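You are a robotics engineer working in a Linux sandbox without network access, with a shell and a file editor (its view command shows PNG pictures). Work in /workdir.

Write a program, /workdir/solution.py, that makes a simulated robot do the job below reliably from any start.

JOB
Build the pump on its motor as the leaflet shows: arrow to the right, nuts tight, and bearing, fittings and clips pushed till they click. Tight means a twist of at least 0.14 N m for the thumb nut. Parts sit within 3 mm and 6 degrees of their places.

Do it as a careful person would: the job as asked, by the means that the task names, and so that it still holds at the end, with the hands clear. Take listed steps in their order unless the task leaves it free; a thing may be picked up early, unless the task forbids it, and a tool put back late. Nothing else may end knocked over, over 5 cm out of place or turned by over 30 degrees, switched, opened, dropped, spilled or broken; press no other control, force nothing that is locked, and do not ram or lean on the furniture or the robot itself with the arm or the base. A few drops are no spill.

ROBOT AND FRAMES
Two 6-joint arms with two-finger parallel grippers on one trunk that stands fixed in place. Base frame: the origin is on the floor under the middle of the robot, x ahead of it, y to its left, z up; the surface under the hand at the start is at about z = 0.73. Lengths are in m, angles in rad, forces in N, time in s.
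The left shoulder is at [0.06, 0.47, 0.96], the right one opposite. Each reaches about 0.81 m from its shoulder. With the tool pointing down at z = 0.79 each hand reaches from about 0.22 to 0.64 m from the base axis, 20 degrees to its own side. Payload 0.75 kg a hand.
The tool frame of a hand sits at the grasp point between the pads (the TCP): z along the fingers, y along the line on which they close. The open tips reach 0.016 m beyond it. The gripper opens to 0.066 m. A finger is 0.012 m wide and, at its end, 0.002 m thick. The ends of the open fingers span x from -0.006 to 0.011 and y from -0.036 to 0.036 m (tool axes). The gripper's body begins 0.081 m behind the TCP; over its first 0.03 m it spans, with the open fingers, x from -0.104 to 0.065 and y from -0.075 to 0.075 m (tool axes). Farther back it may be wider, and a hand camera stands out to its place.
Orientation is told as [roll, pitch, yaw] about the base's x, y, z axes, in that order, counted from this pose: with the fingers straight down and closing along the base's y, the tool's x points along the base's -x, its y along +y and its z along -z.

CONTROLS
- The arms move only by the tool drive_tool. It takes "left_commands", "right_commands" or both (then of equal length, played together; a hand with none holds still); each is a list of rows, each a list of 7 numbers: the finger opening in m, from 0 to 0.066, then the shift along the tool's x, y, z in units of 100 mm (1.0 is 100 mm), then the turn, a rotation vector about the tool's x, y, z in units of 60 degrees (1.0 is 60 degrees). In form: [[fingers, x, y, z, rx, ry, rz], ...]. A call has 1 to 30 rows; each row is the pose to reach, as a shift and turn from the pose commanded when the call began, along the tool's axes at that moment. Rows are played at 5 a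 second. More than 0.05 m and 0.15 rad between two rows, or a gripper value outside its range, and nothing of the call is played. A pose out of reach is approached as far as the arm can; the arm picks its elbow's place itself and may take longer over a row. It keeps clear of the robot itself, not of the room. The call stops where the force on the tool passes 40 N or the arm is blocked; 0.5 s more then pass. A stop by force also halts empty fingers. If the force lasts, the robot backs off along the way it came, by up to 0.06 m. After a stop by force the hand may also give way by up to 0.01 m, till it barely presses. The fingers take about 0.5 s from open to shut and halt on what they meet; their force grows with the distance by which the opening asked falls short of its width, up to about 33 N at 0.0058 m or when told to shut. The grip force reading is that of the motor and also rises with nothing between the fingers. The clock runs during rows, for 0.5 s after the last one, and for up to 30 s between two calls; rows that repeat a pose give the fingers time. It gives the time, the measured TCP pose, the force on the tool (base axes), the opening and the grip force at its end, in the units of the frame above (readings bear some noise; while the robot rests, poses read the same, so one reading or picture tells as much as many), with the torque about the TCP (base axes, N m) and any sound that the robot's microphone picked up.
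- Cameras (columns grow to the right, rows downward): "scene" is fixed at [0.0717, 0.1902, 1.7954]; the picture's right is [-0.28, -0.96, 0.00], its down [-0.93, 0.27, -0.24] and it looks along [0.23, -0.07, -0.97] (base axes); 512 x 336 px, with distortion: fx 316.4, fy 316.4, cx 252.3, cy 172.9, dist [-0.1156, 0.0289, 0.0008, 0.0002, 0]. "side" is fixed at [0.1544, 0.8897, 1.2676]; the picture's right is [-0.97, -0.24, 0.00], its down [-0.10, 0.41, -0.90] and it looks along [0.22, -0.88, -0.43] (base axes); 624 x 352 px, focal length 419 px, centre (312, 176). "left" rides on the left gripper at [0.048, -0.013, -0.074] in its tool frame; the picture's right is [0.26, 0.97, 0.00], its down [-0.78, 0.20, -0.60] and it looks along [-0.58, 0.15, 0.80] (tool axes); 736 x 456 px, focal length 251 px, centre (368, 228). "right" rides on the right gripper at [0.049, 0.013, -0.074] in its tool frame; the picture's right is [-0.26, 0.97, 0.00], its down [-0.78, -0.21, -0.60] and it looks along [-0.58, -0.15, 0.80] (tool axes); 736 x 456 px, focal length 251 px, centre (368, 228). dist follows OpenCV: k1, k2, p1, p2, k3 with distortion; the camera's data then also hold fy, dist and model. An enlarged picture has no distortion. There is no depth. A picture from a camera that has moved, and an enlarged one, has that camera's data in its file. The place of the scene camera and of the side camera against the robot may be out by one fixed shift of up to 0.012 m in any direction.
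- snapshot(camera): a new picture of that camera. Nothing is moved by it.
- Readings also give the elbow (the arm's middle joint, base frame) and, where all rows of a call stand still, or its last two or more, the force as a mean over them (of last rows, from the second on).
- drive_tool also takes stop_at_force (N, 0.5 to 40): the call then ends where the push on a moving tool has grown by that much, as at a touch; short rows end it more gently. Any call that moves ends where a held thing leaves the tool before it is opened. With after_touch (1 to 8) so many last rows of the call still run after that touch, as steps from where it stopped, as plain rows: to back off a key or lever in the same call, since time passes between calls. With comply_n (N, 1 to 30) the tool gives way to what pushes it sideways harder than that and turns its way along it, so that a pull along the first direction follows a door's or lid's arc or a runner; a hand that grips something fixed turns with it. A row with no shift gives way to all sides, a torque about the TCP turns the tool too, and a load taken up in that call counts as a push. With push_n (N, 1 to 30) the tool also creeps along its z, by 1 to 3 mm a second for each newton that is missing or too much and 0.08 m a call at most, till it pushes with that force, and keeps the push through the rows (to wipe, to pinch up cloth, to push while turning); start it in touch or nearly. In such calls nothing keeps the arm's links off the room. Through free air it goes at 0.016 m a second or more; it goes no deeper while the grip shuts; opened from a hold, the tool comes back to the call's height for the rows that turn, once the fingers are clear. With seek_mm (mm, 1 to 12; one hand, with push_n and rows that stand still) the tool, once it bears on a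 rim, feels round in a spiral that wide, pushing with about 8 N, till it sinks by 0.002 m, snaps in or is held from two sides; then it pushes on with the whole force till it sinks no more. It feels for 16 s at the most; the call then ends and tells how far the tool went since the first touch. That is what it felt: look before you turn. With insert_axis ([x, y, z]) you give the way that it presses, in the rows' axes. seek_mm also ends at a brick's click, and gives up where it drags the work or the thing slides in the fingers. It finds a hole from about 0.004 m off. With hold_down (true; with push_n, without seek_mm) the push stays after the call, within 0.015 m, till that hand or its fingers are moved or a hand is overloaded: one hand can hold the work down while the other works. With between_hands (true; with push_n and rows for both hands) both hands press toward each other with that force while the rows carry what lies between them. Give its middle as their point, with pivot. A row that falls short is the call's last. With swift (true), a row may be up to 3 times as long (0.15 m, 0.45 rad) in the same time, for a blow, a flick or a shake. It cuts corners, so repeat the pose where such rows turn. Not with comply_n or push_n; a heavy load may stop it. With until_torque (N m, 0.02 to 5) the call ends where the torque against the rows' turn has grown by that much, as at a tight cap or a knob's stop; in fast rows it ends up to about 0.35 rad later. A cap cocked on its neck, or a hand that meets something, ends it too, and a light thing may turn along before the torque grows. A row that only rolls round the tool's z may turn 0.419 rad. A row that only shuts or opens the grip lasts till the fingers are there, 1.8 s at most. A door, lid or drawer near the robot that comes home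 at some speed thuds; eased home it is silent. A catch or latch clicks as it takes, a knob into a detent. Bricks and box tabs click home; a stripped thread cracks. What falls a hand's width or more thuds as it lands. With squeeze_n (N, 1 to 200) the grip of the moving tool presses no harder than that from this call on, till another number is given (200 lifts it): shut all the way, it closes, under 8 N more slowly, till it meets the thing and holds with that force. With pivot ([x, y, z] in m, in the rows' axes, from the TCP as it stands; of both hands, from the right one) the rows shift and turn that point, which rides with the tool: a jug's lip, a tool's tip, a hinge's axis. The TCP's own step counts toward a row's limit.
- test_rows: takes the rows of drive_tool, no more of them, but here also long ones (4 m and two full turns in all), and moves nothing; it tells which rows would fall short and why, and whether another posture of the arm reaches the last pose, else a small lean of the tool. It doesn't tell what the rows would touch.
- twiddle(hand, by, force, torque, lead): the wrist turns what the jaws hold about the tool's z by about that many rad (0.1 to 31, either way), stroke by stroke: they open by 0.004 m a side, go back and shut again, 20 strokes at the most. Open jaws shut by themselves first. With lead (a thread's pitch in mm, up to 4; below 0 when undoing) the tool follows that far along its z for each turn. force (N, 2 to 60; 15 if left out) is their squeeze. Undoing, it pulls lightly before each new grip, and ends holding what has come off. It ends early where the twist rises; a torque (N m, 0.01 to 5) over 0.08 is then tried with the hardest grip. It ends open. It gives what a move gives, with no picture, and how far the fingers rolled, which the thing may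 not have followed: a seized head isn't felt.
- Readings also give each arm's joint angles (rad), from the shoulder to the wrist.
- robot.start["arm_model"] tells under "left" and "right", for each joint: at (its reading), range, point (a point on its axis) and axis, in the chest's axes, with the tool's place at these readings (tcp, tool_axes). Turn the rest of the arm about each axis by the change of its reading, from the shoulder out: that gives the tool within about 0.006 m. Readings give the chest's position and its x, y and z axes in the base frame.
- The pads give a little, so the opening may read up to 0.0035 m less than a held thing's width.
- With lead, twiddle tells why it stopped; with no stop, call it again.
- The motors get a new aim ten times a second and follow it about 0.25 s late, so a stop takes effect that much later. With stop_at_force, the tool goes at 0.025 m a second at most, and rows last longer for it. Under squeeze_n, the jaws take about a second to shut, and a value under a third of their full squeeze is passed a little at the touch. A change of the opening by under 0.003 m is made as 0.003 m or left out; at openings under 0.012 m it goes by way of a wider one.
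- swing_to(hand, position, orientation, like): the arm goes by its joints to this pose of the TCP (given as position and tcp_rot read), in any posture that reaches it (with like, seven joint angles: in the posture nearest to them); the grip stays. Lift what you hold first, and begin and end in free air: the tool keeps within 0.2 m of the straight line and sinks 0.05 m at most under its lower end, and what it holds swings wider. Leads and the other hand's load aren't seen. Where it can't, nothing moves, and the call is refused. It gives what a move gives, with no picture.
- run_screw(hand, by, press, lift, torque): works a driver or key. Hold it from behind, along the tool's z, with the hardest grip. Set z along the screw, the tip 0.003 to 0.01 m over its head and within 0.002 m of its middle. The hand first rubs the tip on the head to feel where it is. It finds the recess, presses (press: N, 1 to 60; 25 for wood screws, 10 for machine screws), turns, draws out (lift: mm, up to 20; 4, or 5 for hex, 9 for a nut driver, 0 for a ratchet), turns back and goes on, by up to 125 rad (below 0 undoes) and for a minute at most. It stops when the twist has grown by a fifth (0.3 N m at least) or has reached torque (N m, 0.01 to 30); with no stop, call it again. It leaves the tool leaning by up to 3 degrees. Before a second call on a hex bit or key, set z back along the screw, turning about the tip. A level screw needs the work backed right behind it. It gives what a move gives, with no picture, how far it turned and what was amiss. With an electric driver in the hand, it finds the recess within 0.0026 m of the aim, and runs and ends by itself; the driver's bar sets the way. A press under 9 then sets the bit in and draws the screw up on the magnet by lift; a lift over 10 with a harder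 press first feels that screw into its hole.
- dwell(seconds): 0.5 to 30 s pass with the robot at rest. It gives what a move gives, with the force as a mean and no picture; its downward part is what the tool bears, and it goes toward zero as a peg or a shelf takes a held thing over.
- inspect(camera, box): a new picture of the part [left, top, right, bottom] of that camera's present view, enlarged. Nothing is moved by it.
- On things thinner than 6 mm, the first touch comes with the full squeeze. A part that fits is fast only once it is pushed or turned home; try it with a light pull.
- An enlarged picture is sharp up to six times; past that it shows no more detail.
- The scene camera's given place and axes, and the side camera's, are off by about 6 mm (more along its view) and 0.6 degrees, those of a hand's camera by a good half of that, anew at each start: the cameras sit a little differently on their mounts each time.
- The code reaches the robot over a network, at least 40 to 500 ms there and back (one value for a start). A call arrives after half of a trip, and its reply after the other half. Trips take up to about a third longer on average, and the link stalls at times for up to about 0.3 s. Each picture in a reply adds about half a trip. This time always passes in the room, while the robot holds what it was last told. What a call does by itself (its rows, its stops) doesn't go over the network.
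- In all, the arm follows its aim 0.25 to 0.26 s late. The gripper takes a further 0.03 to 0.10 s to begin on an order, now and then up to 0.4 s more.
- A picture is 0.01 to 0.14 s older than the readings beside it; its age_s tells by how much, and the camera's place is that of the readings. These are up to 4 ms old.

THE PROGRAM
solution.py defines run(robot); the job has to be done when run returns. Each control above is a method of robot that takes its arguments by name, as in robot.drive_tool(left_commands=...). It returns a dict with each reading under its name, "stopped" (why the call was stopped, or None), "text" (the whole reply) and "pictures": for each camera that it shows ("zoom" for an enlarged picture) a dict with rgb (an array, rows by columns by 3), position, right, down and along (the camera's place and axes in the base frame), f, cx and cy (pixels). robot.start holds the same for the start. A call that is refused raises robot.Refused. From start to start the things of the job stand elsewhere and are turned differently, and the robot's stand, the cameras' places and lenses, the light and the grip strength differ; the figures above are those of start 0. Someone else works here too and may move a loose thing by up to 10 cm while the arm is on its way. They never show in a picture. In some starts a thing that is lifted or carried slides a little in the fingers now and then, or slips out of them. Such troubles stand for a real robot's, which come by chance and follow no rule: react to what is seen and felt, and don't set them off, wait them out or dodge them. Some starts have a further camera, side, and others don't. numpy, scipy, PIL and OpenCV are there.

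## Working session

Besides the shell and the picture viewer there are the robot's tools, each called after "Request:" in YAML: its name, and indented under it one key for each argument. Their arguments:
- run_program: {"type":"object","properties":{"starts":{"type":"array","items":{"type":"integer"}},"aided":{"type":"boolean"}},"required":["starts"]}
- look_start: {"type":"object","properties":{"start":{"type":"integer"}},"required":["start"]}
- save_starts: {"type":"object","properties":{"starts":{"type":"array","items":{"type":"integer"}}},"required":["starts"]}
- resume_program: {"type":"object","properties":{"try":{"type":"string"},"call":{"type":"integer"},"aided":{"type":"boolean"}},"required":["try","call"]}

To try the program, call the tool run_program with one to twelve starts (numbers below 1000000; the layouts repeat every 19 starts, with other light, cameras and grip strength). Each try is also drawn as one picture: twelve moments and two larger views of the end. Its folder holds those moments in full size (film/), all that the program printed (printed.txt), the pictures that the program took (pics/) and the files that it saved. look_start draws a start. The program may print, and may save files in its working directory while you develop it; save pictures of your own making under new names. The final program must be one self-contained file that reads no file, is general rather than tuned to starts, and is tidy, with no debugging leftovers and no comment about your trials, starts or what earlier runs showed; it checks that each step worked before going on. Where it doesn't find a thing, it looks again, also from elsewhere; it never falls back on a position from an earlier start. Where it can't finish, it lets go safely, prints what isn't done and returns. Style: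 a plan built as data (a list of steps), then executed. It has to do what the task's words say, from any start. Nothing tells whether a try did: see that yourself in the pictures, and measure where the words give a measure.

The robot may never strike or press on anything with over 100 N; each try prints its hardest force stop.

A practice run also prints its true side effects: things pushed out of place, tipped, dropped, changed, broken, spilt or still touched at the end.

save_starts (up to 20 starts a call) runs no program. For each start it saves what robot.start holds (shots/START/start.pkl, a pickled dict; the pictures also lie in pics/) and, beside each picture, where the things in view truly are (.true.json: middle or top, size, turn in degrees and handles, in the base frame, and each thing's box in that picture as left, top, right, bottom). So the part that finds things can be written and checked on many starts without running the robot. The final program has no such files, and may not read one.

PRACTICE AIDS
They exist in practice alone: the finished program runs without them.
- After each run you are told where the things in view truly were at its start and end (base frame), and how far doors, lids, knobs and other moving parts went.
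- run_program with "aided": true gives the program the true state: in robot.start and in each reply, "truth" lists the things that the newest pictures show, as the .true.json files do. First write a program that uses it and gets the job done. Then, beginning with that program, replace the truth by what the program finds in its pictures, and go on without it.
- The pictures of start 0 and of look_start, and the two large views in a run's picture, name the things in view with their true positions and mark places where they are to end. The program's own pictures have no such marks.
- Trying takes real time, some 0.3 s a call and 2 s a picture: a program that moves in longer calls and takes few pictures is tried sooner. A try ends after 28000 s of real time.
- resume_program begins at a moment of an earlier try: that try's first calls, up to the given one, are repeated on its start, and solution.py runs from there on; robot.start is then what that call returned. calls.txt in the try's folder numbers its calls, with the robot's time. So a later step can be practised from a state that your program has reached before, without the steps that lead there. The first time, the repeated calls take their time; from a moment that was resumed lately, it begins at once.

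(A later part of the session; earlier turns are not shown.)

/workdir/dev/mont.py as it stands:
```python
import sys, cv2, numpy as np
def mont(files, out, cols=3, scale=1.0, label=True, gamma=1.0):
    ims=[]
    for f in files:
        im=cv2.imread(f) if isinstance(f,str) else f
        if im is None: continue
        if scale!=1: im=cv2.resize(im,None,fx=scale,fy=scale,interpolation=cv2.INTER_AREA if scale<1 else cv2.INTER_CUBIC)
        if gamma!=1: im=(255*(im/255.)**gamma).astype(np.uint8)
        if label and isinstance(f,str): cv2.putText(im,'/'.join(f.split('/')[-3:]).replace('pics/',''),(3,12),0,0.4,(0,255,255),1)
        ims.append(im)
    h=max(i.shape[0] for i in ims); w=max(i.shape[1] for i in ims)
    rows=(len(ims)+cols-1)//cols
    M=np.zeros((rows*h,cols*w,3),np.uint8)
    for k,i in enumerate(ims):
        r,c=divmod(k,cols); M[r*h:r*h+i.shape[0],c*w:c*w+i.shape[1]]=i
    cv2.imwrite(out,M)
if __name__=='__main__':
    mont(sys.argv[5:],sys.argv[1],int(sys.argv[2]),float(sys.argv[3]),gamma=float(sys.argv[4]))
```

```bash
cd /workdir && cat src/h_sight.py src/i_bench.py; sed -n 1,200p src/e_models.py
```

```text
# ---------------------------------------------------------------- seeing

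PARKED = {"left": (0.28, 0.47, 1.06), "right": (0.28, -0.47, 1.06)}
GOOD_FIT = 0.38


def leaning(yaw, lean):
    """The tool's axes when its camera's side, lowered by `lean`, faces away from the direction `yaw`."""
    return rot(yaw * Z) @ rot(-lean * Y) @ FINGERS_DOWN


def tilts(angle):
    return [np.zeros(3), *(s * angle * axis for axis in (X, Y, Z) for s in (-1, 1))]


class Eyes:
    """Fits the models to the hand cameras' pictures and keeps the arms' errors up to date."""

    def __init__(self, errors):
        self.errors, self.built = errors, {}
        self.rebuild()

    def rebuild(self):
        """Makes the pump's model anew from the motor and the parts that are on it."""
        self.tower = Shape().add(MOTOR_BODY)
        for part in self.built.values():
            self.tower.add(part.kind.shape, part.pose)
        self.pump = Shape().add(self.tower).add(MOTOR_PLATE)
        self.pump_cloud = np.vstack([MOTOR_CLOUD, *(apply(p.pose, p.kind.cloud) for p in self.built.values())])

    def blockers(self, arm, with_held=True):
        shape = fingers(arm.opening)
        if arm.held and with_held:
            shape.add(arm.held.kind.shape, arm.held.pose)
        return Shape().add(shape, arm.tool(), edges=False)

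    def find_fingers(self, arm):
        """Sets the camera's place against the fingers from a picture of them."""
        for width in (0.044, 0.036, 0.052):
            arm.grip(width)
            arm.grip(width)
            view = arm.look(apply(arm.tool(), [TIP - 0.012 * Z + s * width / 2 * Y for s in (-1, 1)]), 0.012)
            cov = spread((0.003, 0.003, 0.006), 0.4 * DEG, view.pose, -view.pose[:3, 3])
            guesses = [moved(np.eye(4), depth * view.pose[:3, 2]) for depth in (0, -0.005, 0.005, -0.01, 0.01)]
            fit = locate(fingers(arm.opening), [view], guesses, cov, 0.008, tries=6, prior=np.eye(4))
            note("fingers", fit)
            if fit.support > 0.45:
                arm.camera = inv(fit.pose) @ arm.camera
                return
        raise Setback(f"the {arm.side} camera doesn't show its fingers")

    def sight(self, arm, view, shape, prior, own_cov=None, guesses=None, reach=None, blockers=None):
        """The fit of a model near its prior pose. Without a covariance of its own it stands on the motor."""
        tool = arm.tool()
        view = view.placed(tool @ view.pose)
        slope = self.errors.slope(arm, prior[:3, 3], own_cov is None)
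        cov = slope @ self.errors.cov @ slope.T + spread(0.0003, 0.1 * DEG) + (0 if own_cov is None else own_cov)
        blockers = blockers or self.blockers(arm)
        reach = reach or 3 * np.sqrt(np.trace(cov[:3, :3]) / 3) + 0.001
        fit = locate(shape, [view], guesses or [prior], cov, reach, blockers, prior=prior)
        fit.good = fit.support > GOOD_FIT and fit.surprise < 6
        if fit.good:
            self.errors.update(slope, cov, gap(fit.pose, prior), fit.cov)
            fit.seen = arm.tool() @ inv(tool) @ fit.pose
        note("sight", fit)
        return fit

    def see_pump(self, arm, view=None, rough=False, blockers=None, guide=None):
        """Fits the pump, or only the part of it that is named as the guide."""
        motor, shape = self.errors.motor(), self.pump
        if guide:
            shape = Shape().add(shape, edges=False).add(self.built[guide].kind.shape, self.built[guide].pose)
        view = view or arm.look(apply(motor, shape.vertices()), 0.04 if rough else 0.008)
        guesses = [moved(motor, (0, 0, 0, *tilt)) for tilt in tilts(4 * DEG)] if rough else None
        return self.sight(arm, view, shape, motor, None, guesses, 0.05 if rough else None, blockers)

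    def pump_top(self, arm, kind, pose):
        """A picture of a part, whose pose is in the motor's frame, and of the pump beside it."""
        level = min(apply(pose, kind.vertices)[:, 2].min(), STUD_TOP - 0.012)
        plate = [(*np.multiply(c, MM), level + z) for c in corners(29) for z in (-0.012, 0.005)]
        return arm.look(apply(self.errors.motor(), np.vstack([plate, apply(pose, kind.vertices)])), 0.003)

    def list_part(self, name, part):
        """Puts a part into the pump's model, or with None takes it out."""
        self.built = {key: p for key, p in {**self.built, name: part}.items() if p}
        self.rebuild()

    def see_built(self, arm, name, guide=None):
        """Where a listed part lies in the motor's frame, if it is seen near its place."""
        part = self.built[name]
        kind, view = part.kind, self.pump_top(arm, part.kind, part.pose)
        self.list_part(name, None)
        self.see_pump(arm, view, False, self.blockers(arm).add(kind.shape, self.errors.motor() @ part.pose), guide)
        motor = self.errors.motor()
        cov = spread((0.001, 0.001, 0.003), 2 * DEG, motor @ part.pose)
        fit = self.sight(arm, view, kind.shape, motor @ part.pose, cov, blockers=self.blockers(arm).add(self.pump, motor))
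        self.list_part(name, part)
        if not fit.good or fit.support < 0.48:
            return None
        seen = kind.twin(inv(self.errors.motor()) @ fit.seen, part.pose)
        return shift(z=seen[2, 3] - part.pose[2, 3]) @ self.see_play(arm, fit, part) if kind.is_plate else seen

    def see_play(self, arm, fit, plate):
        """Where a fitted plate lies within its play on the studs."""
        motor = plate.kind.twin(fit.pose, self.errors.motor() @ plate.pose) @ inv(plate.pose)
        cov = spread((0.0005, 0.0005, 1e-5), (1e-5, 1e-5, 0.7 * DEG), motor)
        blockers = self.blockers(arm).add(plate.kind.shape, fit.pose)
        return inv(Fit(MOTOR_STUDS, [fit.traces[0].view], motor, motor, cov, blockers).pose) @ motor @ plate.pose

    def see_load(self, arm, view=None):
        """Finds how the held part sits in the fingers: it may have slid along its axis or swung between the pads.
        Tells whether it could be made out."""
        held = arm.held
        if arm.has_lost():
            raise Setback(f"the {held.kind.name} isn't in the fingers")
        view = view or arm.look(apply(arm.tool() @ held.pose, held.kind.vertices), 0.006)
        blockers = fingers(arm.opening).add(self.pump, inv(arm.tool()) @ self.errors.motor(), edges=False)
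        fresh = held.anchor is None
        prior = held.pose if fresh else held.anchor
        for looseness, swings in ((1, [0]), (3, [0, -12, 12, -25, 25, -40, 40])):
            guesses = [shift(*TIP) @ turn(swing * DEG * Y) @ shift(*-TIP) @ held.pose for swing in swings]
            across = 0.0008 if fresh else 0.00025
            cov = looseness ** 2 * (spread((across, across, 0.001), 0, prior)
                                    + spread(0, DEG * np.array([0.8, 3.0, 0.8]), lever=prior[:3, 3] - TIP))
            fit = locate(held.kind.gripped, [view], guesses, cov, 0.003 * looseness, blockers, prior=prior)
            note("load", fit)
            if fit.support > GOOD_FIT:
                held.pose, held.unseen = fit.pose, 0
                if fresh or fit.surprise * looseness > 3:
                    held.anchor = fit.pose
                return True
        held.unseen += 1
        return False

    def spot_motor(self, arm):
        """Searches a wide picture for the motor; tells where it seems to stand, or None."""
        view = arm.look()
        view = view.placed(arm.tool() @ view.pose)
        guesses = [shift(x, y, MOTOR_FOOT) for x in (0.35, 0.43, 0.51, 0.59) for y in np.arange(-0.32, 0.33, 0.08)]
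        guesses = [g for g in guesses if view.holds(view.project(g[:3, 3] + 0.05 * Z)[0], 30)]
        cov = spread((0.06, 0.06, 0.02), 4 * DEG)
        fit = locate(MOTOR, [view], guesses, cov, 0.05, self.blockers(arm), tries=8, cell=2, reaches=(8, 5, 3))
        note("spot", fit)
        return fit.pose if fit.support > GOOD_FIT else None
# ---------------------------------------------------------------- what is on the table

CELL = 0.0015
SHADED_ROWS = 50
PALM_MARGIN = 0.005
SAME_POSE = np.repeat([0.012, 15 * DEG], 3)
GRID = np.stack(np.meshgrid(np.arange(0.15, 0.82, CELL), np.arange(-0.72, 0.72, CELL), [TABLE + 0.008],
                            indexing="ij"), axis=-1)[:, :, 0]


class Tints:
    """A wide picture's brightness and tint, each against that of the wooden table."""

    def __init__(self, view, blockers):
        self.view, self.blockers = view, blockers
        logs = np.log(cv2.GaussianBlur(view.rgb.astype(np.float32), (0, 0), 0.8) + 6)
        self.image = logs @ np.array([[0, 1, 0], [1, -1, 0], [0, -1, 1]], np.float32).T
        pixels, depth = view.project(GRID[::8, ::8].reshape(-1, 3))
        table = sample(self.image, pixels[None])[0][view.holds(pixels) & (depth > 0.05)]
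        table = table[table[:, 0] > np.quantile(table[:, 0], 0.9) - 0.9]
        warmth = table[:, 1] - table[:, 2]
        self.wood = np.median(table[warmth > np.quantile(warmth, 0.85) - 0.15], axis=0)
        self.image -= self.wood

    def at(self, points):
        """The tints at the points (rows by columns), how unlike wood they are, and which are in the picture."""
        pixels, depth = self.view.project(points)
        tints = sample(self.image, pixels)
        return tints, np.hypot(tints[..., 1] / 0.1, tints[..., 2] / 0.15), self.view.holds(pixels) & (depth > 0.05)

    def hidden(self, points, blockers=None, grown=0.003):
        return (blockers or self.blockers).hides(points, self.view.pose[:3, 3], grown)


class Bench:
    """The loose things and the obstacles, as they were last seen."""

    def __init__(self, eyes):
        self.eyes, self.things, self.shunned, self.nearest = eyes, [], [], 0.35
        self.furnish(Shape())

    @contextlib.contextmanager
    def attempt(self, tool):
        """A pose of the tool at which something goes wrong is shunned from then on."""
        self.shunned.append(tool)
        yield
        self.shunned.pop()

    def furnish(self, leaflet):
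        self.furniture = Shape().add(BASE_PLATE).add(leaflet)
        self.furniture_cloud = self.furniture.cloud(0.012)

    def fixed(self):
        return Shape().add(self.eyes.pump, self.eyes.errors.motor(), edges=False).add(self.furniture)

    def of_kind(self, kind):
        return [thing for thing in self.things if thing.kind is kind]

    def obstacles(self, without=None):
        """Points on the pump and on the loose things."""
        return np.vstack([apply(self.eyes.errors.motor(), self.eyes.pump_cloud),
                          *(apply(t.pose, t.kind.cloud) for t in self.things if t is not without)])

    def clearance(self, arm, tool, opening, obstacles, load=None):
        """How far the hand, its load and the forearm stay from everything, less a margin for bulky things."""
        grip = fingers(opening)
        if load:
            grip.add(load.kind.shape, load.pose, edges=False)
        local, bulky = apply(inv(tool), obstacles), apply(inv(tool), self.furniture_cloud)
        local = np.vstack([local[np.abs(local + 0.1 * Z).max(axis=1) < 0.2], bulky[np.abs(bulky).max(axis=1) < 0.26]])
        tips, palm = apply(tool, grip.vertices()), apply(tool, PALM.vertices())
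        wrist = apply(tool, arm.linkage.wrist_in_tool)
        along, offsets = unit(arm.linkage.shoulder - wrist), obstacles[::3] - wrist
        offsets -= np.maximum(offsets @ along, 0)[:, None] * along
        return min(grip.clearance(local[np.abs(local).max(axis=1) < 0.11]), PALM.clearance(local) - PALM_MARGIN,
                   tips[:, 2].min() - TABLE + 0.003, palm[:, 2].min() - TABLE - PALM_MARGIN,
                   self.furniture.clearance(np.vstack([tips, palm])) - PALM_MARGIN,
                   np.linalg.norm(offsets, axis=1).min() - 0.045)

    def ground(self, point):
        """The height of what a thing at that place rests on."""
        if np.all(np.abs(apply(inv(self.eyes.errors.motor()), point)[:2]) < (0.055, 0.062)):
            return MOTOR_FOOT + 0.008
        holders = [t for t in self.of_kind(HOLDER) if norm((t.middle() - point)[:2]) > 0.015]
        return TABLE + 0.0085 * any(np.abs(apply(inv(t.pose), point)[:2]).max() < 0.052 for t in holders)

    def resting(self, thing):
        """The thing's pose as it must lie on level ground; on the pump it may lie anyhow."""
        return thing.pose if thing.is_perched() else thing.kind.settled(thing.pose, self.ground(thing.middle()))

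    def see(self, arm, thing, doubt=0.004):
        """Looks closely at a loose thing and corrects its pose."""
        kind = thing.kind
        view = arm.look(apply(thing.pose, kind.vertices), 0.004 + 2 * doubt)
        prior = self.resting(thing)
        blockers = self.eyes.blockers(arm).add(self.fixed())
        for height, tilt in ((0.0005, 0.3 * DEG), (0.005, 8 * DEG))[thing.is_perched():]:
            cov = spread((doubt, doubt, height), (tilt, tilt, 5 * DEG), lever=prior[:3, 3] - thing.middle())
            fit = self.eyes.sight(arm, view, kind.shape, prior, cov, blockers=blockers)
            if fit.good:
                reverse = kind.is_reversed(fit.pose, fit.traces[0].view, blockers)
                thing.pose = fit.seen @ kind.mark.reverse if reverse else fit.seen
                self.enter(thing)
                if reverse:
                    raise Setback(f"the {kind.name} lies the other way round")
                return
        self.things = [other for other in self.things if other is not thing]
        raise Setback(f"the {kind.name} isn't where it was")

    def glance(self, arm):
        view = arm.look()
        return Tints(view.placed(arm.tool() @ view.pose), self.eyes.blockers(arm).add(self.fixed()))

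    def find_leaflet(self, glances):
        """Places the leaflet where the pictures show paper inside its lower edges and none outside."""
        def rim(inset):
            half = LEAFLET_HALF - inset
            return np.array([y * Y + inset * LEAFLET_SLOPE for y in np.linspace(-half, half, 16)]
                            + [s * half * Y + d * LEAFLET_SLOPE for s in (-1, 1) for d in np.linspace(0.01, 0.12, 8)])
        centre, step = np.array([*self.eyes.errors.motor()[:2, 3] + (0.21, 0), 0]), np.array([0.012, 0.02, 4 * DEG])
        papers, signs = [], np.repeat([1, -1], 32)
        for glance in glances:
            rows, columns = np.mgrid[:glance.view.size[1]:2, :glance.view.size[0]:2]
            rays = glance.view.rays(np.column_stack([columns.ravel(), rows.ravel()]))
            hidden = glance.hidden(glance.view.pose[:3, 3] + 0.3 * unit(rays)).reshape(rows.shape)
            tints = glance.image[::2, ::2]
            paper = np.clip(1.5 - np.linalg.norm(tints[..., 1:] - GREY, axis=2) / 0.12, -1, 1)
            papers.append((np.minimum(paper, np.clip(3 * tints[..., 0] + 1, -1, 1)) * ~hidden).astype(np.float32))
        for span, inset in ((9, 0.009), (5, 0.003)):
            points = np.vstack([rim(inset), rim(-inset)])
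            places = centre + step * np.array(list(itertools.product(range(-span, span + 1), repeat=3)))
            poses = [frame(rot(yaw * Z), (x, y, TABLE)) for x, y, yaw in places]
            world, scores = np.array([apply(pose, points) for pose in poses]), 0
            for glance, paper in zip(glances, papers):
                pixels, depth = glance.view.project(world)
                scores += (sample(paper, pixels / 2) * (glance.view.holds(pixels) & (depth > 0.05))) @ signs
            centre, step = places[np.argmax(scores)], step / 4
        log("leaflet", centre * (1000, 1000, 57.3), scores.max())
        self.furnish(Shape().add(LEAFLET, poses[np.argmax(scores)]))

    def strike(self, glance):
        """Strikes out the things that are gone from a wide picture."""
        for thing in list(self.things):
            points = apply(thing.pose, thing.kind.cloud)[::3]
            _, odd, shown = (values[0] for values in glance.at(points[None]))
            shown &= ~glance.hidden(points)
            if shown.mean() > 0.7 and (odd[shown] > 0.45).mean() < 0.3:
                log("gone", thing.kind.name, thing.middle() * 1000)
                self.things.remove(thing)

    def unexplained(self, arm, glance, region):
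        """Where a wide picture shows something new: unlike wood, on a grey plate unlike both wood and grey, and
        in the robot's shadow at the table's near edge unlike the rest of that shadow."""
        tints, odd, shown = glance.at(GRID)
        motor, grey = self.eyes.errors.motor(), HOLDER.tints[0]
        fixed = self.eyes.blockers(arm).add(self.eyes.tower, motor, edges=False)
        known, plates = Shape().add(self.furniture), Shape().add(MOTOR_PLATE, motor)
        for thing in self.things:
            if thing.sure:
                (plates if thing.kind is HOLDER else known).add(thing.kind.shape, thing.pose, edges=False)
        share = np.clip(tints[..., 1:] @ grey / (grey @ grey), 0, 1.2)
        vivid = np.linalg.norm(tints[..., 1:] - share[..., None] * grey, axis=2) > 0.2
        marked, shaded = shown & (odd > 0.62) & region, tints[:SHADED_ROWS]
        shadow = np.median([np.roll(shaded, cells, axis=1) for cells in (-90, -70, -50, 50, 70, 90)], axis=0)
        marked[:SHADED_ROWS] &= np.linalg.norm((shaded - shadow) / (0.5, 0.1, 0.15), axis=2) > 0.7
        for shape, grown, masked in ((fixed, 0.003, True), (known, 0.007, True), (plates, 0.006, ~vivid)):
            asked = marked & masked
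            marked[asked] = ~glance.hidden(GRID[asked], shape, grown)
        marked = cv2.morphologyEx(marked.astype(np.uint8), cv2.MORPH_CLOSE, np.ones((3, 3)))
        return cv2.morphologyEx(marked, cv2.MORPH_OPEN, np.ones((3, 3)))

    def scan(self, arm, around=None, radius=0.45):
        """Brings the list of things up to date from a wide picture. A patch that fits nothing may be two things."""
        glance = self.glance(arm)
        self.strike(glance)
        around = glance.view.pose[:3, 3] if around is None else around
        tints, odd, _ = glance.at(GRID)
        marked = self.unexplained(arm, glance, np.linalg.norm(GRID[..., :2] - around[:2], axis=2) < radius + 0.1)
        keep_scan(glance, marked)
        count, labels, stats, _ = cv2.connectedComponentsWithStats(marked)

        def explain(cells):
            place = GRID[cells].mean(axis=0)
            covered = any(norm((t.middle() - place)[:2]) < 0.6 * t.kind.radius for t in self.things
                          if t.sure and t.kind is not HOLDER)
            if covered or norm((place - around)[:2]) > radius:
                return True
            tint = np.average(tints[cells][:, 1:], axis=0, weights=np.minimum(odd[cells], 3) ** 2)
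            return self.identify(arm, glance.view, place, ConvexHull(GRID[cells][:, :2]).volume, tint)
        for k in np.argsort(-stats[:, 4]):
            area, blob = stats[k, 4] * CELL ** 2, labels == k
            if k and area > 60e-6 and stats[k, 2:4].max() * CELL < 0.17 and not explain(blob) and area > 400e-6:
                offsets = GRID - GRID[blob].mean(axis=0)
                half = offsets @ np.linalg.svd(offsets[blob], full_matrices=False)[2][0] > 0
                explain(blob & half)
                explain(blob & ~half)

    def identify(self, arm, wide, place, area, tint):
        """Fits the kinds of like tint and size to an enlarged picture of a patch, and lists the best if it is good."""
        def cover(kind, rest):
            pixels = wide.project(apply(shift(*place[:2], ground) @ rest, kind.vertices))[0]
            return ConvexHull(wide.on_plane(pixels, GRID[0, 0, 2])[:, :2]).volume
        ground = self.ground(place)
        place = wide.on_plane(wide.project(place)[0], place[2] + ground - TABLE)
        options = [(kind, rest, 0.96 ** rank) for kind in KINDS for rank, rest in enumerate(kind.rests)
                   if kind.resembles(tint) and 0.2 < area / cover(kind, rest) < 2.8]
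        log("patch", place * 1000, round(area * 1e6), tint, [k.name for k, *_ in options])
        if not options:
            return False
        view = arm.look(place[None], 2 * max(kind.radius for kind, *_ in options))
        view = view.placed(arm.tool() @ view.pose)
        blockers, fits = self.eyes.blockers(arm).add(self.fixed()), []
        for kind, rest, usual in options:
            guesses = [shift(*place[:2], ground) @ yaw @ rest for yaw in kind.yaws(rest)]
            cov = spread((0.015, 0.015, 0.004), (1.5 * DEG, 1.5 * DEG, 15 * DEG))
            fit = locate(kind.shape, [view], guesses, cov, 0.006 + 0.4 * kind.radius, blockers, reaches=(12, 6, 3))
            whole = Trace(kind.shape, fit.pose, view, border=-400)
            fit.kind, fit.merit = kind, usual * fit.merit * min(1, 0.25 + fit.count / max(len(whole.points), 1))
            fits.append(fit)
        best = max(fits, key=lambda fit: fit.merit)
        log("    ", [(f.kind.name, round(f.merit, 2)) for f in fits])
        note(best.kind.name.replace(" ", "_"), best)
        if best.merit < 0.48:
            return False
        kind = best.kind
        thing = Thing(kind, best.pose @ kind.mark.reverse if kind.is_reversed(best.pose, view, blockers) else best.pose)
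        thing.sure = best.merit > 0.62
        for other in self.things:
            if other.kind is kind and np.all(np.abs(gap(kind.twin(thing.pose, other.pose), other.pose)) < SAME_POSE):
                thing, other.sure = other, True
        self.enter(thing)
        return True

    def search_pump(self, arm, kind):
        """Lists a part of this kind that has come to lie on the pump or hangs on its studs, if there is one."""
        eyes = self.eyes
        deck = max([0.09, *(apply(p.pose, p.kind.vertices)[:, 2].max() for p in eyes.built.values() if p.kind.is_plate)])
        poses = [shift(z=STUD_TOP - 0.004 if kind.is_plate else deck) @ yaw @ rest
                 for rest in kind.rests for yaw in kind.yaws(rest)]
        if kind.is_plate:
            poses += [shift(z=z) @ turn(tilt) @ yaw for z in np.arange(deck, STUD_TOP, 0.012)
                      for tilt in tilts(12 * DEG)[:5] for yaw in spins(4)[:4 // kind.folds]]
        view = arm.look(apply(eyes.errors.motor(), [(0, 0, deck), (0, 0, STUD_TOP + 0.02)]), 0.05)
        eyes.see_pump(arm, view)
        view, blockers = view.placed(arm.tool() @ view.pose), eyes.blockers(arm).add(self.fixed())
        fit = locate(kind.shape, [view], list(eyes.errors.motor() @ poses), spread(0.015, 15 * DEG),
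                     0.012 if kind.is_plate else 0.035, blockers, tries=8)
        note("perch", fit)
        thing = Thing(kind, fit.pose @ kind.mark.reverse if kind.is_reversed(fit.pose, view, blockers) else fit.pose)
        fitted = any(norm(apply(eyes.errors.motor(), part.middle()) - thing.middle()) < 0.8 * kind.radius
                     for part in eyes.built.values() if part.kind is kind)
        whole = fit.count > 0.5 * len(Trace(kind.shape, fit.pose, view).points)
        if fit.merit > 0.52 and whole and thing.is_perched() and not fitted:
            self.enter(thing)
        return thing in self.things

    def enter(self, thing):
        """Lists a thing in place of whatever was thought to lie just there."""
        def overlaps(other):
            apart = norm((other.middle() - thing.middle())[:2])
            stacked = (other.kind is HOLDER) != (thing.kind is HOLDER)
            return other is thing or apart < 0.5 * (other.kind.radius + thing.kind.radius) and not stacked
        self.things = [other for other in self.things if not overlaps(other)] + [thing]
# ---------------------------------------------------------------- the gripper, the motor and the parts

TIP = np.array([2.4, 0.0, 16.0]) * MM
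WIDEST = 0.066
STUDS, STUD_TOP = corners(22), 0.1667
BORES = circle(16, 4)


def box(x0, x1, y0, y1):
    return [(x0, y0), (x1, y0), (x1, y1), (x0, y1)]


def finger(side):
    """One shut finger in the tool's frame: a wedge with a window, on its carriage."""
    def spot(x, z, outer=False):
        return x, side * (min(2.1 + 0.43 * (16 - z), 25) if outer else 0.14 + 0.1 * (16 - z)), z
    tip, root = [(-2.7, 16), (7.4, 16)], [(-18.1, -28), (15.8, -28)]
    shape = Shape().line(spot(*tip[0]), spot(*tip[1])).line(spot(*tip[1], True), spot(*root[1], True))
    for a, b in [*zip(tip, root), ((1.1, -1.9), (-8.0, -28)), ((1.1, -1.9), (6.3, -28))]:
        shape.line(spot(*a), spot(*b))
    heel = [(-18.1, -28), (16, -29), (26, -36), (30, -45), (27, -53), (-24, -46), (-22, -55)]
    for outline in (tip + root, heel, box(-19, 20, -76, -50)):
        shape.solid([spot(*corner, outer) for corner in outline for outer in (False, True)])
    return shape


FINGERS = {side: finger(side) for side in (-1, 1)}
PALM = (Shape().block(box(-21, 22, -75, 75), -106, -74).block(box(-35, 35, -38, 38), -235, -100)
        .block(box(-106, -30, -28, 28), -140, -92).block(box(22, 67, -27, 27), -112, -62))


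def fingers(opening):
    return Shape().add(FINGERS[-1], shift(y=-opening / 2)).add(FINGERS[1], shift(y=opening / 2))


def studs_shape():
    shape = Shape()
    for stud in STUDS:
        shape.drum(2.5, 90, 2.5, 164, stud, rims=(False, False)).ball(2.5, (*stud, 163.9))
    return shape


def motor_shape():
    shape = Shape().drum(38, 8, 38, 32).drum(29.5, 32, 29.5, 85, rims=(True, False)).slab(29, 5, 85, 90)
    shape.drum(4, 90, 4, 100.2, rims=(False, True)).ring(3.2, 101)
    for screw in box(-45, 45, -52, 52):
        shape.ring(4.5, 9, screw)
    return shape.add(MOTOR_STUDS)


def plate_shape(low, high, rings=()):
    shape = Shape().slab(29, 5.1, low, high)
    for radius, centres in [(3.1, STUDS), *rings]:
        for centre in centres:
            shape.ring(radius, high, centre)
    return shape


def bearing_shape():
    shape = Shape().drum(14.5, 0, 14.5, 13.5).drum(14.5, 13.5, 13.8, 14, rims=(False, False))
    for radius in (13.2, 10.2, 8.95, 4.2):
        shape.ring(radius, 14)
    return shape


def cartridge_shape():
    shape = Shape().drum(4.5, 0, 6, 1.5, rims=(True, False)).drum(6, 1.5, 6, 16.4)
    return shape.drum(6, 16.4, 5.4, 17, rims=(False, False)).drum(4.7, 17, 3.9, 18)


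def cover_shape():
    arrow = [(19.2, 0), (3.9, 9.3), (3.9, 3.15), (-17.1, 3.15), (-17.1, -3.15), (3.9, -3.15), (3.9, -9.3)]
    shape = plate_shape(0, 30).loop(arrow, 30.6)
    port = Shape().drum(9, 29, 9, 37, rims=(True, False)).drum(11.5, 37, 11.5, 40).ring(6.6, 40)
    for side in (-1, 1):
        shape.add(port, frame(rot(side * 90 * DEG * Y), (0, 0, 15 * MM)))
    return shape


def nut_shape():
    shape = Shape().drum(6, 0, 6, 4.2).ring(10, 4.2).ring(10, 13.6).ring(9.6, 14).flank(10.25, 5, 10.25, 13)
    shape.solid([(*p, z) for r, z in ((10, 4.2), (10, 13.6), (9.6, 14)) for p in circle(r, 24)])
    return shape.ring(2.85, 14).ring(2.85, 0)


def fitting_shape():
    shape = Shape().drum(4.7, 0, 6.2, 1.5).drum(6.2, 1.5, 6.2, 10, rims=(False, True))
    shape.ring(6.3, 3.9).ring(6.3, 5.8).drum(11.1, 10, 11.1, 13).drum(9, 13, 9, 18)
    shape.prism(circle(13.86, 6, phase=30 * DEG), 18, 30).drum(6.1, 30, 6.1, 37)
    return shape.drum(6.9, 37, 6, 44).drum(6.9, 44, 6, 51).drum(6.4, 51, 4.9, 54)


def clip_shape():
    flat = Shape().prism(box(-14, 14, 21.6, 34), -6.5, 6.5)
    for low, high in ((3.6, 6.5), (-6.5, -3.6)):
        flat.prism(box(-14, 14, 18, 21.6), low, high)
        for s in (-1, 1):
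            flat.prism([(14 * s, 0), (14 * s, 18), (9.6 * s, 18), (9.6 * s, 2.8), (11.6 * s, 0)], low, high)
    return Shape().add(flat, turn(90 * DEG * X))


def holder_shape():
    shape = Shape().prism(corners(52), 0, 6)
    for nest in corners(26):
        shape.drum(9, 6, 9, 10, nest).ring(6.6, 10, nest)
    return shape


MOTOR_STUDS = studs_shape()
MOTOR_BODY, MOTOR_PLATE = motor_shape(), Shape().prism(box(-55, 55, -62, 62), 0, 8)
MOTOR = Shape().add(MOTOR_BODY).add(MOTOR_PLATE)
MOTOR_CLOUD = MOTOR.cloud(0.003)
LEAFLET_HALF, LEAFLET_SLOPE = 0.212, np.array([0.5, 0.0, 0.866])
LEAFLET = Shape().solid([(x, y, z) for x, z in ((0, 0), (152, 263), (170, 0)) for y in (-212, 212)])
BASE_PLATE = Shape().block(box(-300, 178, -602, 602), 778, 838)
```

```bash
cd /workdir && cat dev/env.py; cat dev/hook.py; cat dev/x_a.py; cat dev/x_full.py; cat dev/x_t.py
```

```text
import glob,sys,pickle,os,json,time
for _f in sorted(glob.glob('/workdir/src/*.py')):
    exec(compile(open(_f).read(),_f,'exec'),globals())
np.set_printoptions(precision=3,suppress=True,linewidth=170)
sys.path.insert(0,'/workdir/dev')
from mont import mont
def draw(view,items,gamma=0.7,blockers=None):
    im=(255*(view.rgb[:,:,::-1]/255.)**gamma).astype(np.uint8).copy()
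    for shape,pose in items:
        t=Trace(shape,pose,view,blockers).search(3)
        if not len(t.points): continue
        m,w=t.misses(pose,1.5)
        for p,ww in zip(t.pixels,w):
            cv2.circle(im,(int(p[0]*16),int(p[1]*16)),20,(0,255,0) if ww>0.3 else (255,0,255),-1,cv2.LINE_AA,4)
    return im
def loadlog(n):
    d=glob.glob(f'/workdir/runs/{n:03d}_*')[0]
    return pickle.load(open(d+'/log.pkl','rb'))
def zooms(log): return [r['pictures']['zoom'] for n,k,r in log if n=='inspect']
def fitparams(build,params,free,views,poses,cov,iters=4,reach=(12,8,5,3,3),blockers=None,sig=2.0):
    """joint fit of shape parameters and one pose per view"""
    params=dict(params); p0=dict(params); pri=list(poses); poses=list(poses); hold=np.linalg.inv(cov)
    for R in reach:
        sh=build(**params); alts=[build(**{**params,k:params[k]+1e-3}) for k in free]
        n=len(free); N=n+6*len(views)
        data=[]
        for v,P in zip(views,poses):
            t=Trace(sh,P,v,blockers,spacing=3).search(R); eye=apply(inv(P),v.pose[:3,3])
            base=sh.outline(eye)[0]
            D=np.array([(a.outline(eye)[0][t.index]-t.points)/1e-3 if len(a.outline(eye)[0])==len(base) else 0*t.points for a in alts]).reshape(n,len(t.index),3)
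            data.append((t,t.points.copy(),D))
        dp=np.zeros(n)
        for scale in np.geomspace(.6*R,max(.25*R,.8),6):
            H=np.zeros((N,N)); g=np.zeros(N); H[:n,:n]+=np.eye(n)/sig**2; g[:n]+=np.array([p0[k]-params[k] for k in free]-dp)/sig**2
            for i,(t,pts,D) in enumerate(data):
                t.points=pts+np.tensordot(dp,D,1); P=poses[i]
                m,w=t.misses(P,scale); J=t.jacobian(P); Jp=np.einsum('ij,kij->ik',J[:,:3]@P[:3,:3],D)
                A=np.zeros((len(m),N)); A[:,:n]=Jp; A[:,n+6*i:n+6*i+6]=J
                H+=(A.T*w)@A/scale**2; g+=(A.T*w)@m/scale**2
                s=slice(n+6*i,n+6*i+6); H[s,s]+=hold; g[s]+=hold@gap(pri[i],P)
            d=np.linalg.solve(H,g); dp+=d[:n]
            poses=[moved(P,d[n+6*i:n+6*i+6]) for i,P in enumerate(poses)]
        for k,x in zip(free,dp): params[k]+=x
    sd=np.sqrt(np.diag(np.linalg.inv(H))[:n])
    print(', '.join(f'{k}={params[k]:.2f}({s:.2f})' for k,s in zip(free,sd)))
    return params,poses
def fitgen(items,p,free,sig,reach=(12,8,5,3,3),blockers=None,verbose=True):
    """items(p)->[(shape,pose,view)]; numeric fit of the named parameters"""
    p=dict(p); p0=dict(p); s=np.array([sig.get(k,2.) if isinstance(sig,dict) else sig for k in free])
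    for R in reach:
        base=items(p); alts=[items({**p,k:p[k]+1e-3}) for k in free]; data=[]
        for i,(sh,P,v) in enumerate(base):
            t=Trace(sh,P,v,blockers,spacing=3).search(R)
            if not len(t.points): continue
            J=np.zeros((len(t.points),len(free))); n0=len(sh.outline(apply(inv(P),v.pose[:3,3]))[0])
            for j,a in enumerate(alts):
                sh2,P2,v2=a[i]; o=sh2.outline(apply(inv(P2),v2.pose[:3,3]))[0]
                if len(o)==n0: J[:,j]=((v2.project(apply(P2,o[t.index]))[0]-t.pixels)*t.normals).sum(1)/1e-3
            data.append((t,P,J,t.offsets.copy()))
        dp=np.zeros(len(free))
        for scale in np.geomspace(.6*R,max(.25*R,.8),7):
            H=np.diag(1/s**2); g=(np.array([p0[k]-p[k] for k in free])-dp)/s**2; W=[]
            for t,P,J,o in data:
                t.offsets=o-(J@dp)[:,None]; m,w=t.misses(P,scale); H=H+(J.T*w)@J/scale**2; g=g+(J.T*w)@m/scale**2; W.append(w.mean())
            dp+=np.linalg.solve(H,g)
        for k,x in zip(free,dp): p[k]+=x
    sd=np.sqrt(np.diag(np.linalg.inv(H)))
    if verbose: print(', '.join(f'{k}={p[k]:.2f}({x:.2f})' for k,x in zip(free,sd)),'| support',np.round(W,2))
    return p
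def P6(p,n): return frame(rot(np.array([p[n+k] for k in 'abc'])*DEG),np.array([p[n+k] for k in 'xyz'])*MM)
def scatter(xs,ys,title='',size=(310,230),cols=None,lines=False):
    im=np.full((size[1],size[0],3),255,np.uint8); xs=np.asarray(xs,float); ys=np.asarray(ys,float)
    x0,x1,y0,y1=xs.min(),xs.max()+1e-9,ys.min(),ys.max()+1e-9
    P=lambda x,y:(int(10+(x-x0)/(x1-x0)*(size[0]-20)),int(size[1]-10-(y-y0)/(y1-y0)*(size[1]-35)))
    cv2.line(im,P(0,y0),P(0,y1),(200,200,200)); cv2.line(im,P(x0,0),P(x1,0),(200,200,200))
    for k,(x,y) in enumerate(zip(xs,ys)):
        cv2.circle(im,P(x,y),2,cols[k] if cols is not None else (0,0,0),-1)
        if lines and k: cv2.line(im,P(xs[k-1],ys[k-1]),P(x,y),(150,150,150))
    cv2.putText(im,f'{title} x[{x0:.1f},{x1:.1f}] y[{y0:.1f},{y1:.1f}]',(3,12),0,.38,(0,0,180),1); cv2.rectangle(im,(0,0),size,(0,0,0))
    return im
def note(*a): pass
def keep_scan(*a): pass
log=print
def bends(*a): pass
def tr(*a): return []
KK=np.array([1000]*3+[57.3]*3)
def unpack(p):
    v=object.__new__(View); v.__dict__.update(rgb=cv2.imdecode(p[0],1),f=p[1],centre=p[2],pose=p[3],size=np.array([736,456]),cache={}); return v
def truth(s):
    out={}
    for f in glob.glob(f'/workdir/shots/{s%19}/pics/*.true.json'):
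        for t in json.load(open(f))['things']: out[(t['name'],tuple(t['centre']))]=t
    return list(out.values())
def pic(run,n):
    f=glob.glob(f'/workdir/runs/{run}/pics/{n:03d}_*.png')[0]; d=json.load(open(f[:-3]+'json')); d['rgb']=cv2.imread(f)[:,:,::-1].copy()
    return d
KN={k.name:k for k in KINDS}
def trace_move(*a): pass
def state(path):
    class R: pass
    d=pickle.load(open(path,'rb')); r=R(); r.start=d['start']; w=Workshop(r); T=lambda t:t and Thing(KN[t[0]],t[1],t[2])
    w.errors.__dict__.update(d['E']); w.bench.things=[T(t) for t in d['things']]; w.bench.nearest=d.get('nearest',.25); w.eyes.built={k:T(t) for k,t in d['built'].items()}; w.eyes.rebuild()
    if d['leaflet']: w.bench.furnish(Shape().solid(d['leaflet'][0]/MM))
    for a,x in zip(w.arms,d['arms']): a.friction.__dict__.update(x['fr']); a.aim,a.jaws,a.camera,a.held=x['aim'],x['jaws'],x['camera'],T(x['held'])
    return w
def on_pump(w,run,n,shape=None):
    """view posed in the motor frame"""
    v=View(pic(run,n)); M=w.errors.motor()
    f=locate(shape or w.eyes.pump,[v],[moved(M,(0,0,0,*t)) for t in tilts(4*DEG)],spread(.03,5*DEG),.04,tries=6)
    return v.placed(inv(f.pose)@v.pose),f.support
def setback(w,e): print('SETBACK',e)
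_th={}
def picfor(run,n):
    """number of the picture behind fit n"""
    small=lambda im:cv2.resize(im,(46,28),interpolation=cv2.INTER_AREA).astype(np.float32)
    cache=f'/workdir/runs/{run}/thumbs.pkl'
    if run not in _th:
        if os.path.exists(cache): _th[run]=pickle.load(open(cache,'rb'))
        else:
            _th[run]={int(os.path.basename(f).split('_')[0]):small(255*(cv2.imread(f)/255.)**.7) for f in glob.glob(f'/workdir/runs/{run}/pics/*.png') if 'scene' not in f and 'side' not in f}
            pickle.dump(_th[run],open(cache,'wb'))
    t=small(cv2.imread(glob.glob(f'/workdir/runs/{run}/fits/{n:04d}_*')[0]))
    return min(_th[run],key=lambda k:np.median(np.abs(_th[run][k]-t))+.2*np.abs(_th[run][k]-t).mean())
import os,pickle,time,sys,json
sys.path.insert(0,'/workdir/dev')
np.set_printoptions(precision=2,suppress=True,linewidth=200)
KK=np.array([1000]*3+[57.3]*3)
_out=open('out.txt','w'); _t0=time.time(); _calls=[0]
def log(*a):
    print(f'[{_calls[0]} {time.time()-_t0:.0f}s]',*a,file=_out); _out.flush()
def draw(view,items,gamma=0.7,blockers=None):
    im=(255*(view.rgb[:,:,::-1]/255.)**gamma).astype(np.uint8).copy()
    for shape,pose in items:
        t=Trace(shape,pose,view,blockers).search(3)
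        if not len(t.points): continue
        m,w=t.misses(pose,1.5)
        for p,ww in zip(t.pixels,w): cv2.circle(im,(int(p[0]*16),int(p[1]*16)),18,(0,255,0) if ww>0.3 else (255,0,255),-1,cv2.LINE_AA,4)
    return im
_n=[0]
def drawfit(fit,name):
    os.makedirs('fits',exist_ok=True); t=fit.traces[0]; im=(255*(t.view.rgb[:,:,::-1]/255.)**.7).astype(np.uint8).copy()
    if len(t.points):
        w=t.misses(fit.pose,1.5)[1]
        for p,ww in zip(t.view.project(apply(fit.pose,t.points))[0],w): cv2.circle(im,(int(p[0]*16),int(p[1]*16)),18,(0,255,0) if ww>0.3 else (255,0,255),-1,cv2.LINE_AA,4)
    _n[0]+=1; f=f'fits/{_n[0]:04d}_{name}.jpg'; cv2.putText(im,f'{_n[0]} {name} s={fit.support:.2f} z={fit.surprise:.1f}',(4,448),0,.6,(0,255,255),2); cv2.imwrite(f,im,[1,88]); return _n[0]
class Proxy:
    def __init__(s,r): s._r=r; s.start=s.first=r.start; s.Refused=r.Refused; s.last=r.start
    def __getattr__(s,n):
        f=getattr(s._r,n)
        def g(**k):
            _calls[0]+=1; r=f(**k)
            if 'truth' in r: s.truth=r['truth']
            extra=[x for x in r if 'sound' in x or 'hear' in x]
            for l in r.get("text","").split("\n"):
                if "out of reach" in l: log("   ROBOT SHORT",l)
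            if r.get('stopped') or extra: log('   ROBOT',n,r.get('stopped'),[(x,r[x]) for x in extra])
            s.last=r; return r
        return g
def pack(v): return (cv2.imencode('.jpg',v.rgb,[1,97,cv2.IMWRITE_JPEG_SAMPLING_FACTOR,cv2.IMWRITE_JPEG_SAMPLING_FACTOR_444])[1],v.f,v.centre,v.pose)
def keep_scan(g,marked):
    os.makedirs('fits',exist_ok=True); _n[0]+=1
    px,d=g.view.project(GRID); im=(255*(sample(g.view.rgb,px)[:,:,::-1]/255.)**.7).astype(np.uint8); im[~g.view.holds(px)|(d<.05)]=0
    im=np.ascontiguousarray(im); cv2.drawContours(im,cv2.findContours(marked,cv2.RETR_LIST,cv2.CHAIN_APPROX_NONE)[0],-1,(0,255,0),1)
    cv2.imwrite(f'fits/{_n[0]:04d}_scan.jpg',im[::-1,::-1],[1,88]); log('scan',_n[0],g.wood)
def note(name,fit): log(name,drawfit(fit,name),f's={fit.support:.2f} z={fit.surprise:.1f} n={fit.count}',fit.pose[:3,3]*1000)
def start_no(): return int(os.getcwd().split('start')[-1].split('_')[0])
def true_things():
    import glob; out={}
    for f in glob.glob(f'/workdir/shots/{start_no()%19}/pics/*.true.json'):
        for t in json.load(open(f))['things']: out[(t['name'],tuple(t['centre']))]=t
    return list(out.values())
def check_things(things):
    left=list(things)
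    for t in true_things():
        c=np.array(t['centre']); near=[x for x in left if norm((x.middle()-c)[:2])<.02 and x.kind is not HOLDER]
        if not near: log('MISSING',t['name'],c); continue
        x=min(near,key=lambda x:norm(x.middle()-c)); left.remove(x)
        tilt=angle_between(x.pose[:3,2],Z)/DEG
        log('ok ' if x.kind.name.split()[-1] in t['name'] and abs(tilt-t['tilt'])<20 else 'WRONG',t['name'],x.kind.name,(x.middle()-c)*1000,t['tilt'],round(tilt))
    for x in left: log('EXTRA',x.kind.name,x.middle()*1000)
KN={k.name:k for k in KINDS}
def save(w,tag,extra=None):
    T=lambda t:t and (t.kind.name,t.pose,t.width)
    d=dict(start=w.robot.first,calls=_calls[0],nearest=w.bench.nearest,E=w.errors.__dict__,things=[T(t) for t in w.bench.things],built={k:T(t) for k,t in w.eyes.built.items()},
           leaflet=w.bench.furniture.hulls[1:],arms=[dict(fr={k:v for k,v in a.friction.__dict__.items() if k!='linkage'},aim=a.aim,jaws=a.jaws,camera=a.camera,held=T(a.held)) for a in w.arms],extra=extra)
    pickle.dump(d,open(f'state_{tag}.pkl','wb')); log('SAVED',tag,'call',_calls[0],'clock',w.robot.last.get('clock'))
def restore(robot,path):
    d=pickle.load(open(path,'rb')); now=robot.start; robot.start=robot.first=d['start']; w=Workshop(robot); _calls[0]=d['calls']
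    T=lambda t:t and Thing(KN[t[0]],t[1],t[2])
    w.errors.__dict__.update(d['E']); w.bench.things=[T(t) for t in d['things']]; w.bench.nearest=d.get('nearest',.25); w.eyes.built={k:T(t) for k,t in d['built'].items()}; w.eyes.rebuild()
    if d['leaflet']: w.bench.furnish(Shape().solid(d['leaflet'][0]/MM))
    for a,x in zip(w.arms,d['arms']):
        a.friction.__dict__.update(x['fr']); a.aim,a.jaws,a.camera,a.held=x['aim'],x['jaws'],x['camera'],T(x['held'])
        if 'left_opening' in now: a.read(now)
    if 'left_opening' not in now:
        r=robot.dwell(seconds=.5); [a.read(r) for a in w.arms]
    return w,d['extra']
def zoom(w,name,cam='side',point=None,r=.06):
    p=w.robot.first['pictures'].get(cam)
    if p is None: return
    v=View(p); px,d=v.project(apply(w.errors.motor(),.12*Z) if point is None else point); h=max(r*v.f/d,v.size[1]/12); hw=h*v.size[0]/v.size[1]
    px=np.clip(px,(hw,h),v.size-(hw,h)); z=w.robot.inspect(camera=cam,box=[int(x) for x in(px[0]-hw,px[1]-h,px[0]+hw,px[1]+h)])['pictures']['zoom']
    _n[0]+=1; cv2.imwrite(f'fits/{_n[0]:04d}_{cam}_{name}.jpg',(255*(np.asarray(z['rgb'])[:,:,::-1]/255.)**.7).astype(np.uint8)); log('zoom',_n[0],name)
os.makedirs('fits',exist_ok=True)
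VERBOSE=[False]
def trace_move(arm,goal,before,way):
    if VERBOSE[0]:
        J=arm.linkage.jacobian(arm.joints); f=lambda v:' '.join(f'{x:6.1f}' for x in v*1000)
        log('   want',f(goal-before),'| over',f(arm.joints-goal),'| mm',f(J[:3]@(arm.joints-goal)),'| E',f(arm.friction.state[:3]),'| mu',arm.friction.state[18:])
_sb=[0]
def setback(w,e):
    _sb[0]+=1; log('SETBACK',e)
    if not isinstance(e,Setback):
        import traceback; log('CRASH',traceback.format_exc())
    try: zoom(w,'setback'); save(w,f'setback{_sb[0]}')
    except Exception as x: log('nosave',x)
def tr(w,name='nut',z=.85):
    return [(x['centre'],x['yaw'],x['tilt']) for x in getattr(w.robot,'truth',[]) if name in x['name'] and x['centre'][2]>z]
def bends(arm):
    tau=-arm.linkage.jacobian(arm.joints).T@np.append(arm.force,arm.torque); d=arm.aim-arm.joints-arm.friction.offset(arm.joints)
    log('   BEND',(d*1000).round(),'tau',tau.round(2),'F',arm.force.round(1),arm.torque)
def do(w,steps,tries=6):
    for step in steps:
        log('STEP',step.name); j=step.joint(w,step)
        try: w.persist(j.work,j.recover,tries)
        except Setback as e: log('FAILED',e); return
        zoom(w,'done'); save(w,step.name.replace(' ','_'))
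    return True
def begin(robot):
    w=Workshop(Proxy(robot)); w.persist(w.calibrate); w.persist(w.survey); check_things(w.bench.things); save(w,'survey'); return w
def other_views(w,arm,point,tag,looks=((0,.9,.17),(.7,.8,.17),(-.6,.7,.18)),r=.045,own=True):
    o=w.arms[arm is w.arms[0]]; V=[]
    pts=point+np.array([(x,y,z) for x in(-1,1) for y in(-1,1) for z in(-1,1)])*r*.6
    if own: v=arm.look(pts,.003); V.append(pack(v.placed(inv(w.errors.motor())@arm.tool()@v.pose)))
    for yaw,lean,d in looks:
        axes=leaning(heading(point-o.linkage.shoulder)+yaw*o.outward,lean); ray=axes@o.camera[:3,:3]@unit([0,-.42,1])
        try: travel(w.bench,o,within_reach(o,frame(axes,point-ray*d-axes@o.camera[:3,3])))
        except Setback as e: log(e); continue
        v=o.look(pts,.003); V.append(pack(v.placed(inv(w.errors.motor())@o.tool()@v.pose)))
    pickle.dump((V,arm.held and inv(w.errors.motor())@arm.tool()@arm.held.pose),open(f'views_{tag}.pkl','wb')); w.park(o)
def run(robot):
    w=begin(robot); do(w,PLAN,10); w.persist(w.stand_down,patience=3); zoom(w,'end')
def run(robot):
    P=Proxy(robot); w,_=restore(P,'/workdir/runs/051_start23/state_thumb_nut_4.pkl'); a=w.arms[1]
    orig=robot.drive_tool
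    class R:
        def __getattr__(s,n): return getattr(robot,n)
        def drive_tool(s,**k):
            r=orig(**k); rows=k.get('right_commands'); print(len(rows)); print(np.round(rows,2)); print('\n'.join(l for l in r['text'].split('\n') if not l.startswith(('left','chest')))); return r
    P._r=R()
    j=PLAN[20].joint(w,PLAN[20]); leg=w.choose(j.kind,w.errors.motor()@j.places,j.world()[:3,2]*j.lead)
    print(a.joints,a.aim); way=Way(w.bench,a); up,down=way.climbs(within_reach(a,raised(leg.pick,HOVER))); print(np.array(up)); print(np.array(down))
    w.go(a,raised(leg.pick,HOVER)); print(a.joints,a.aim,a.friction.state)
```

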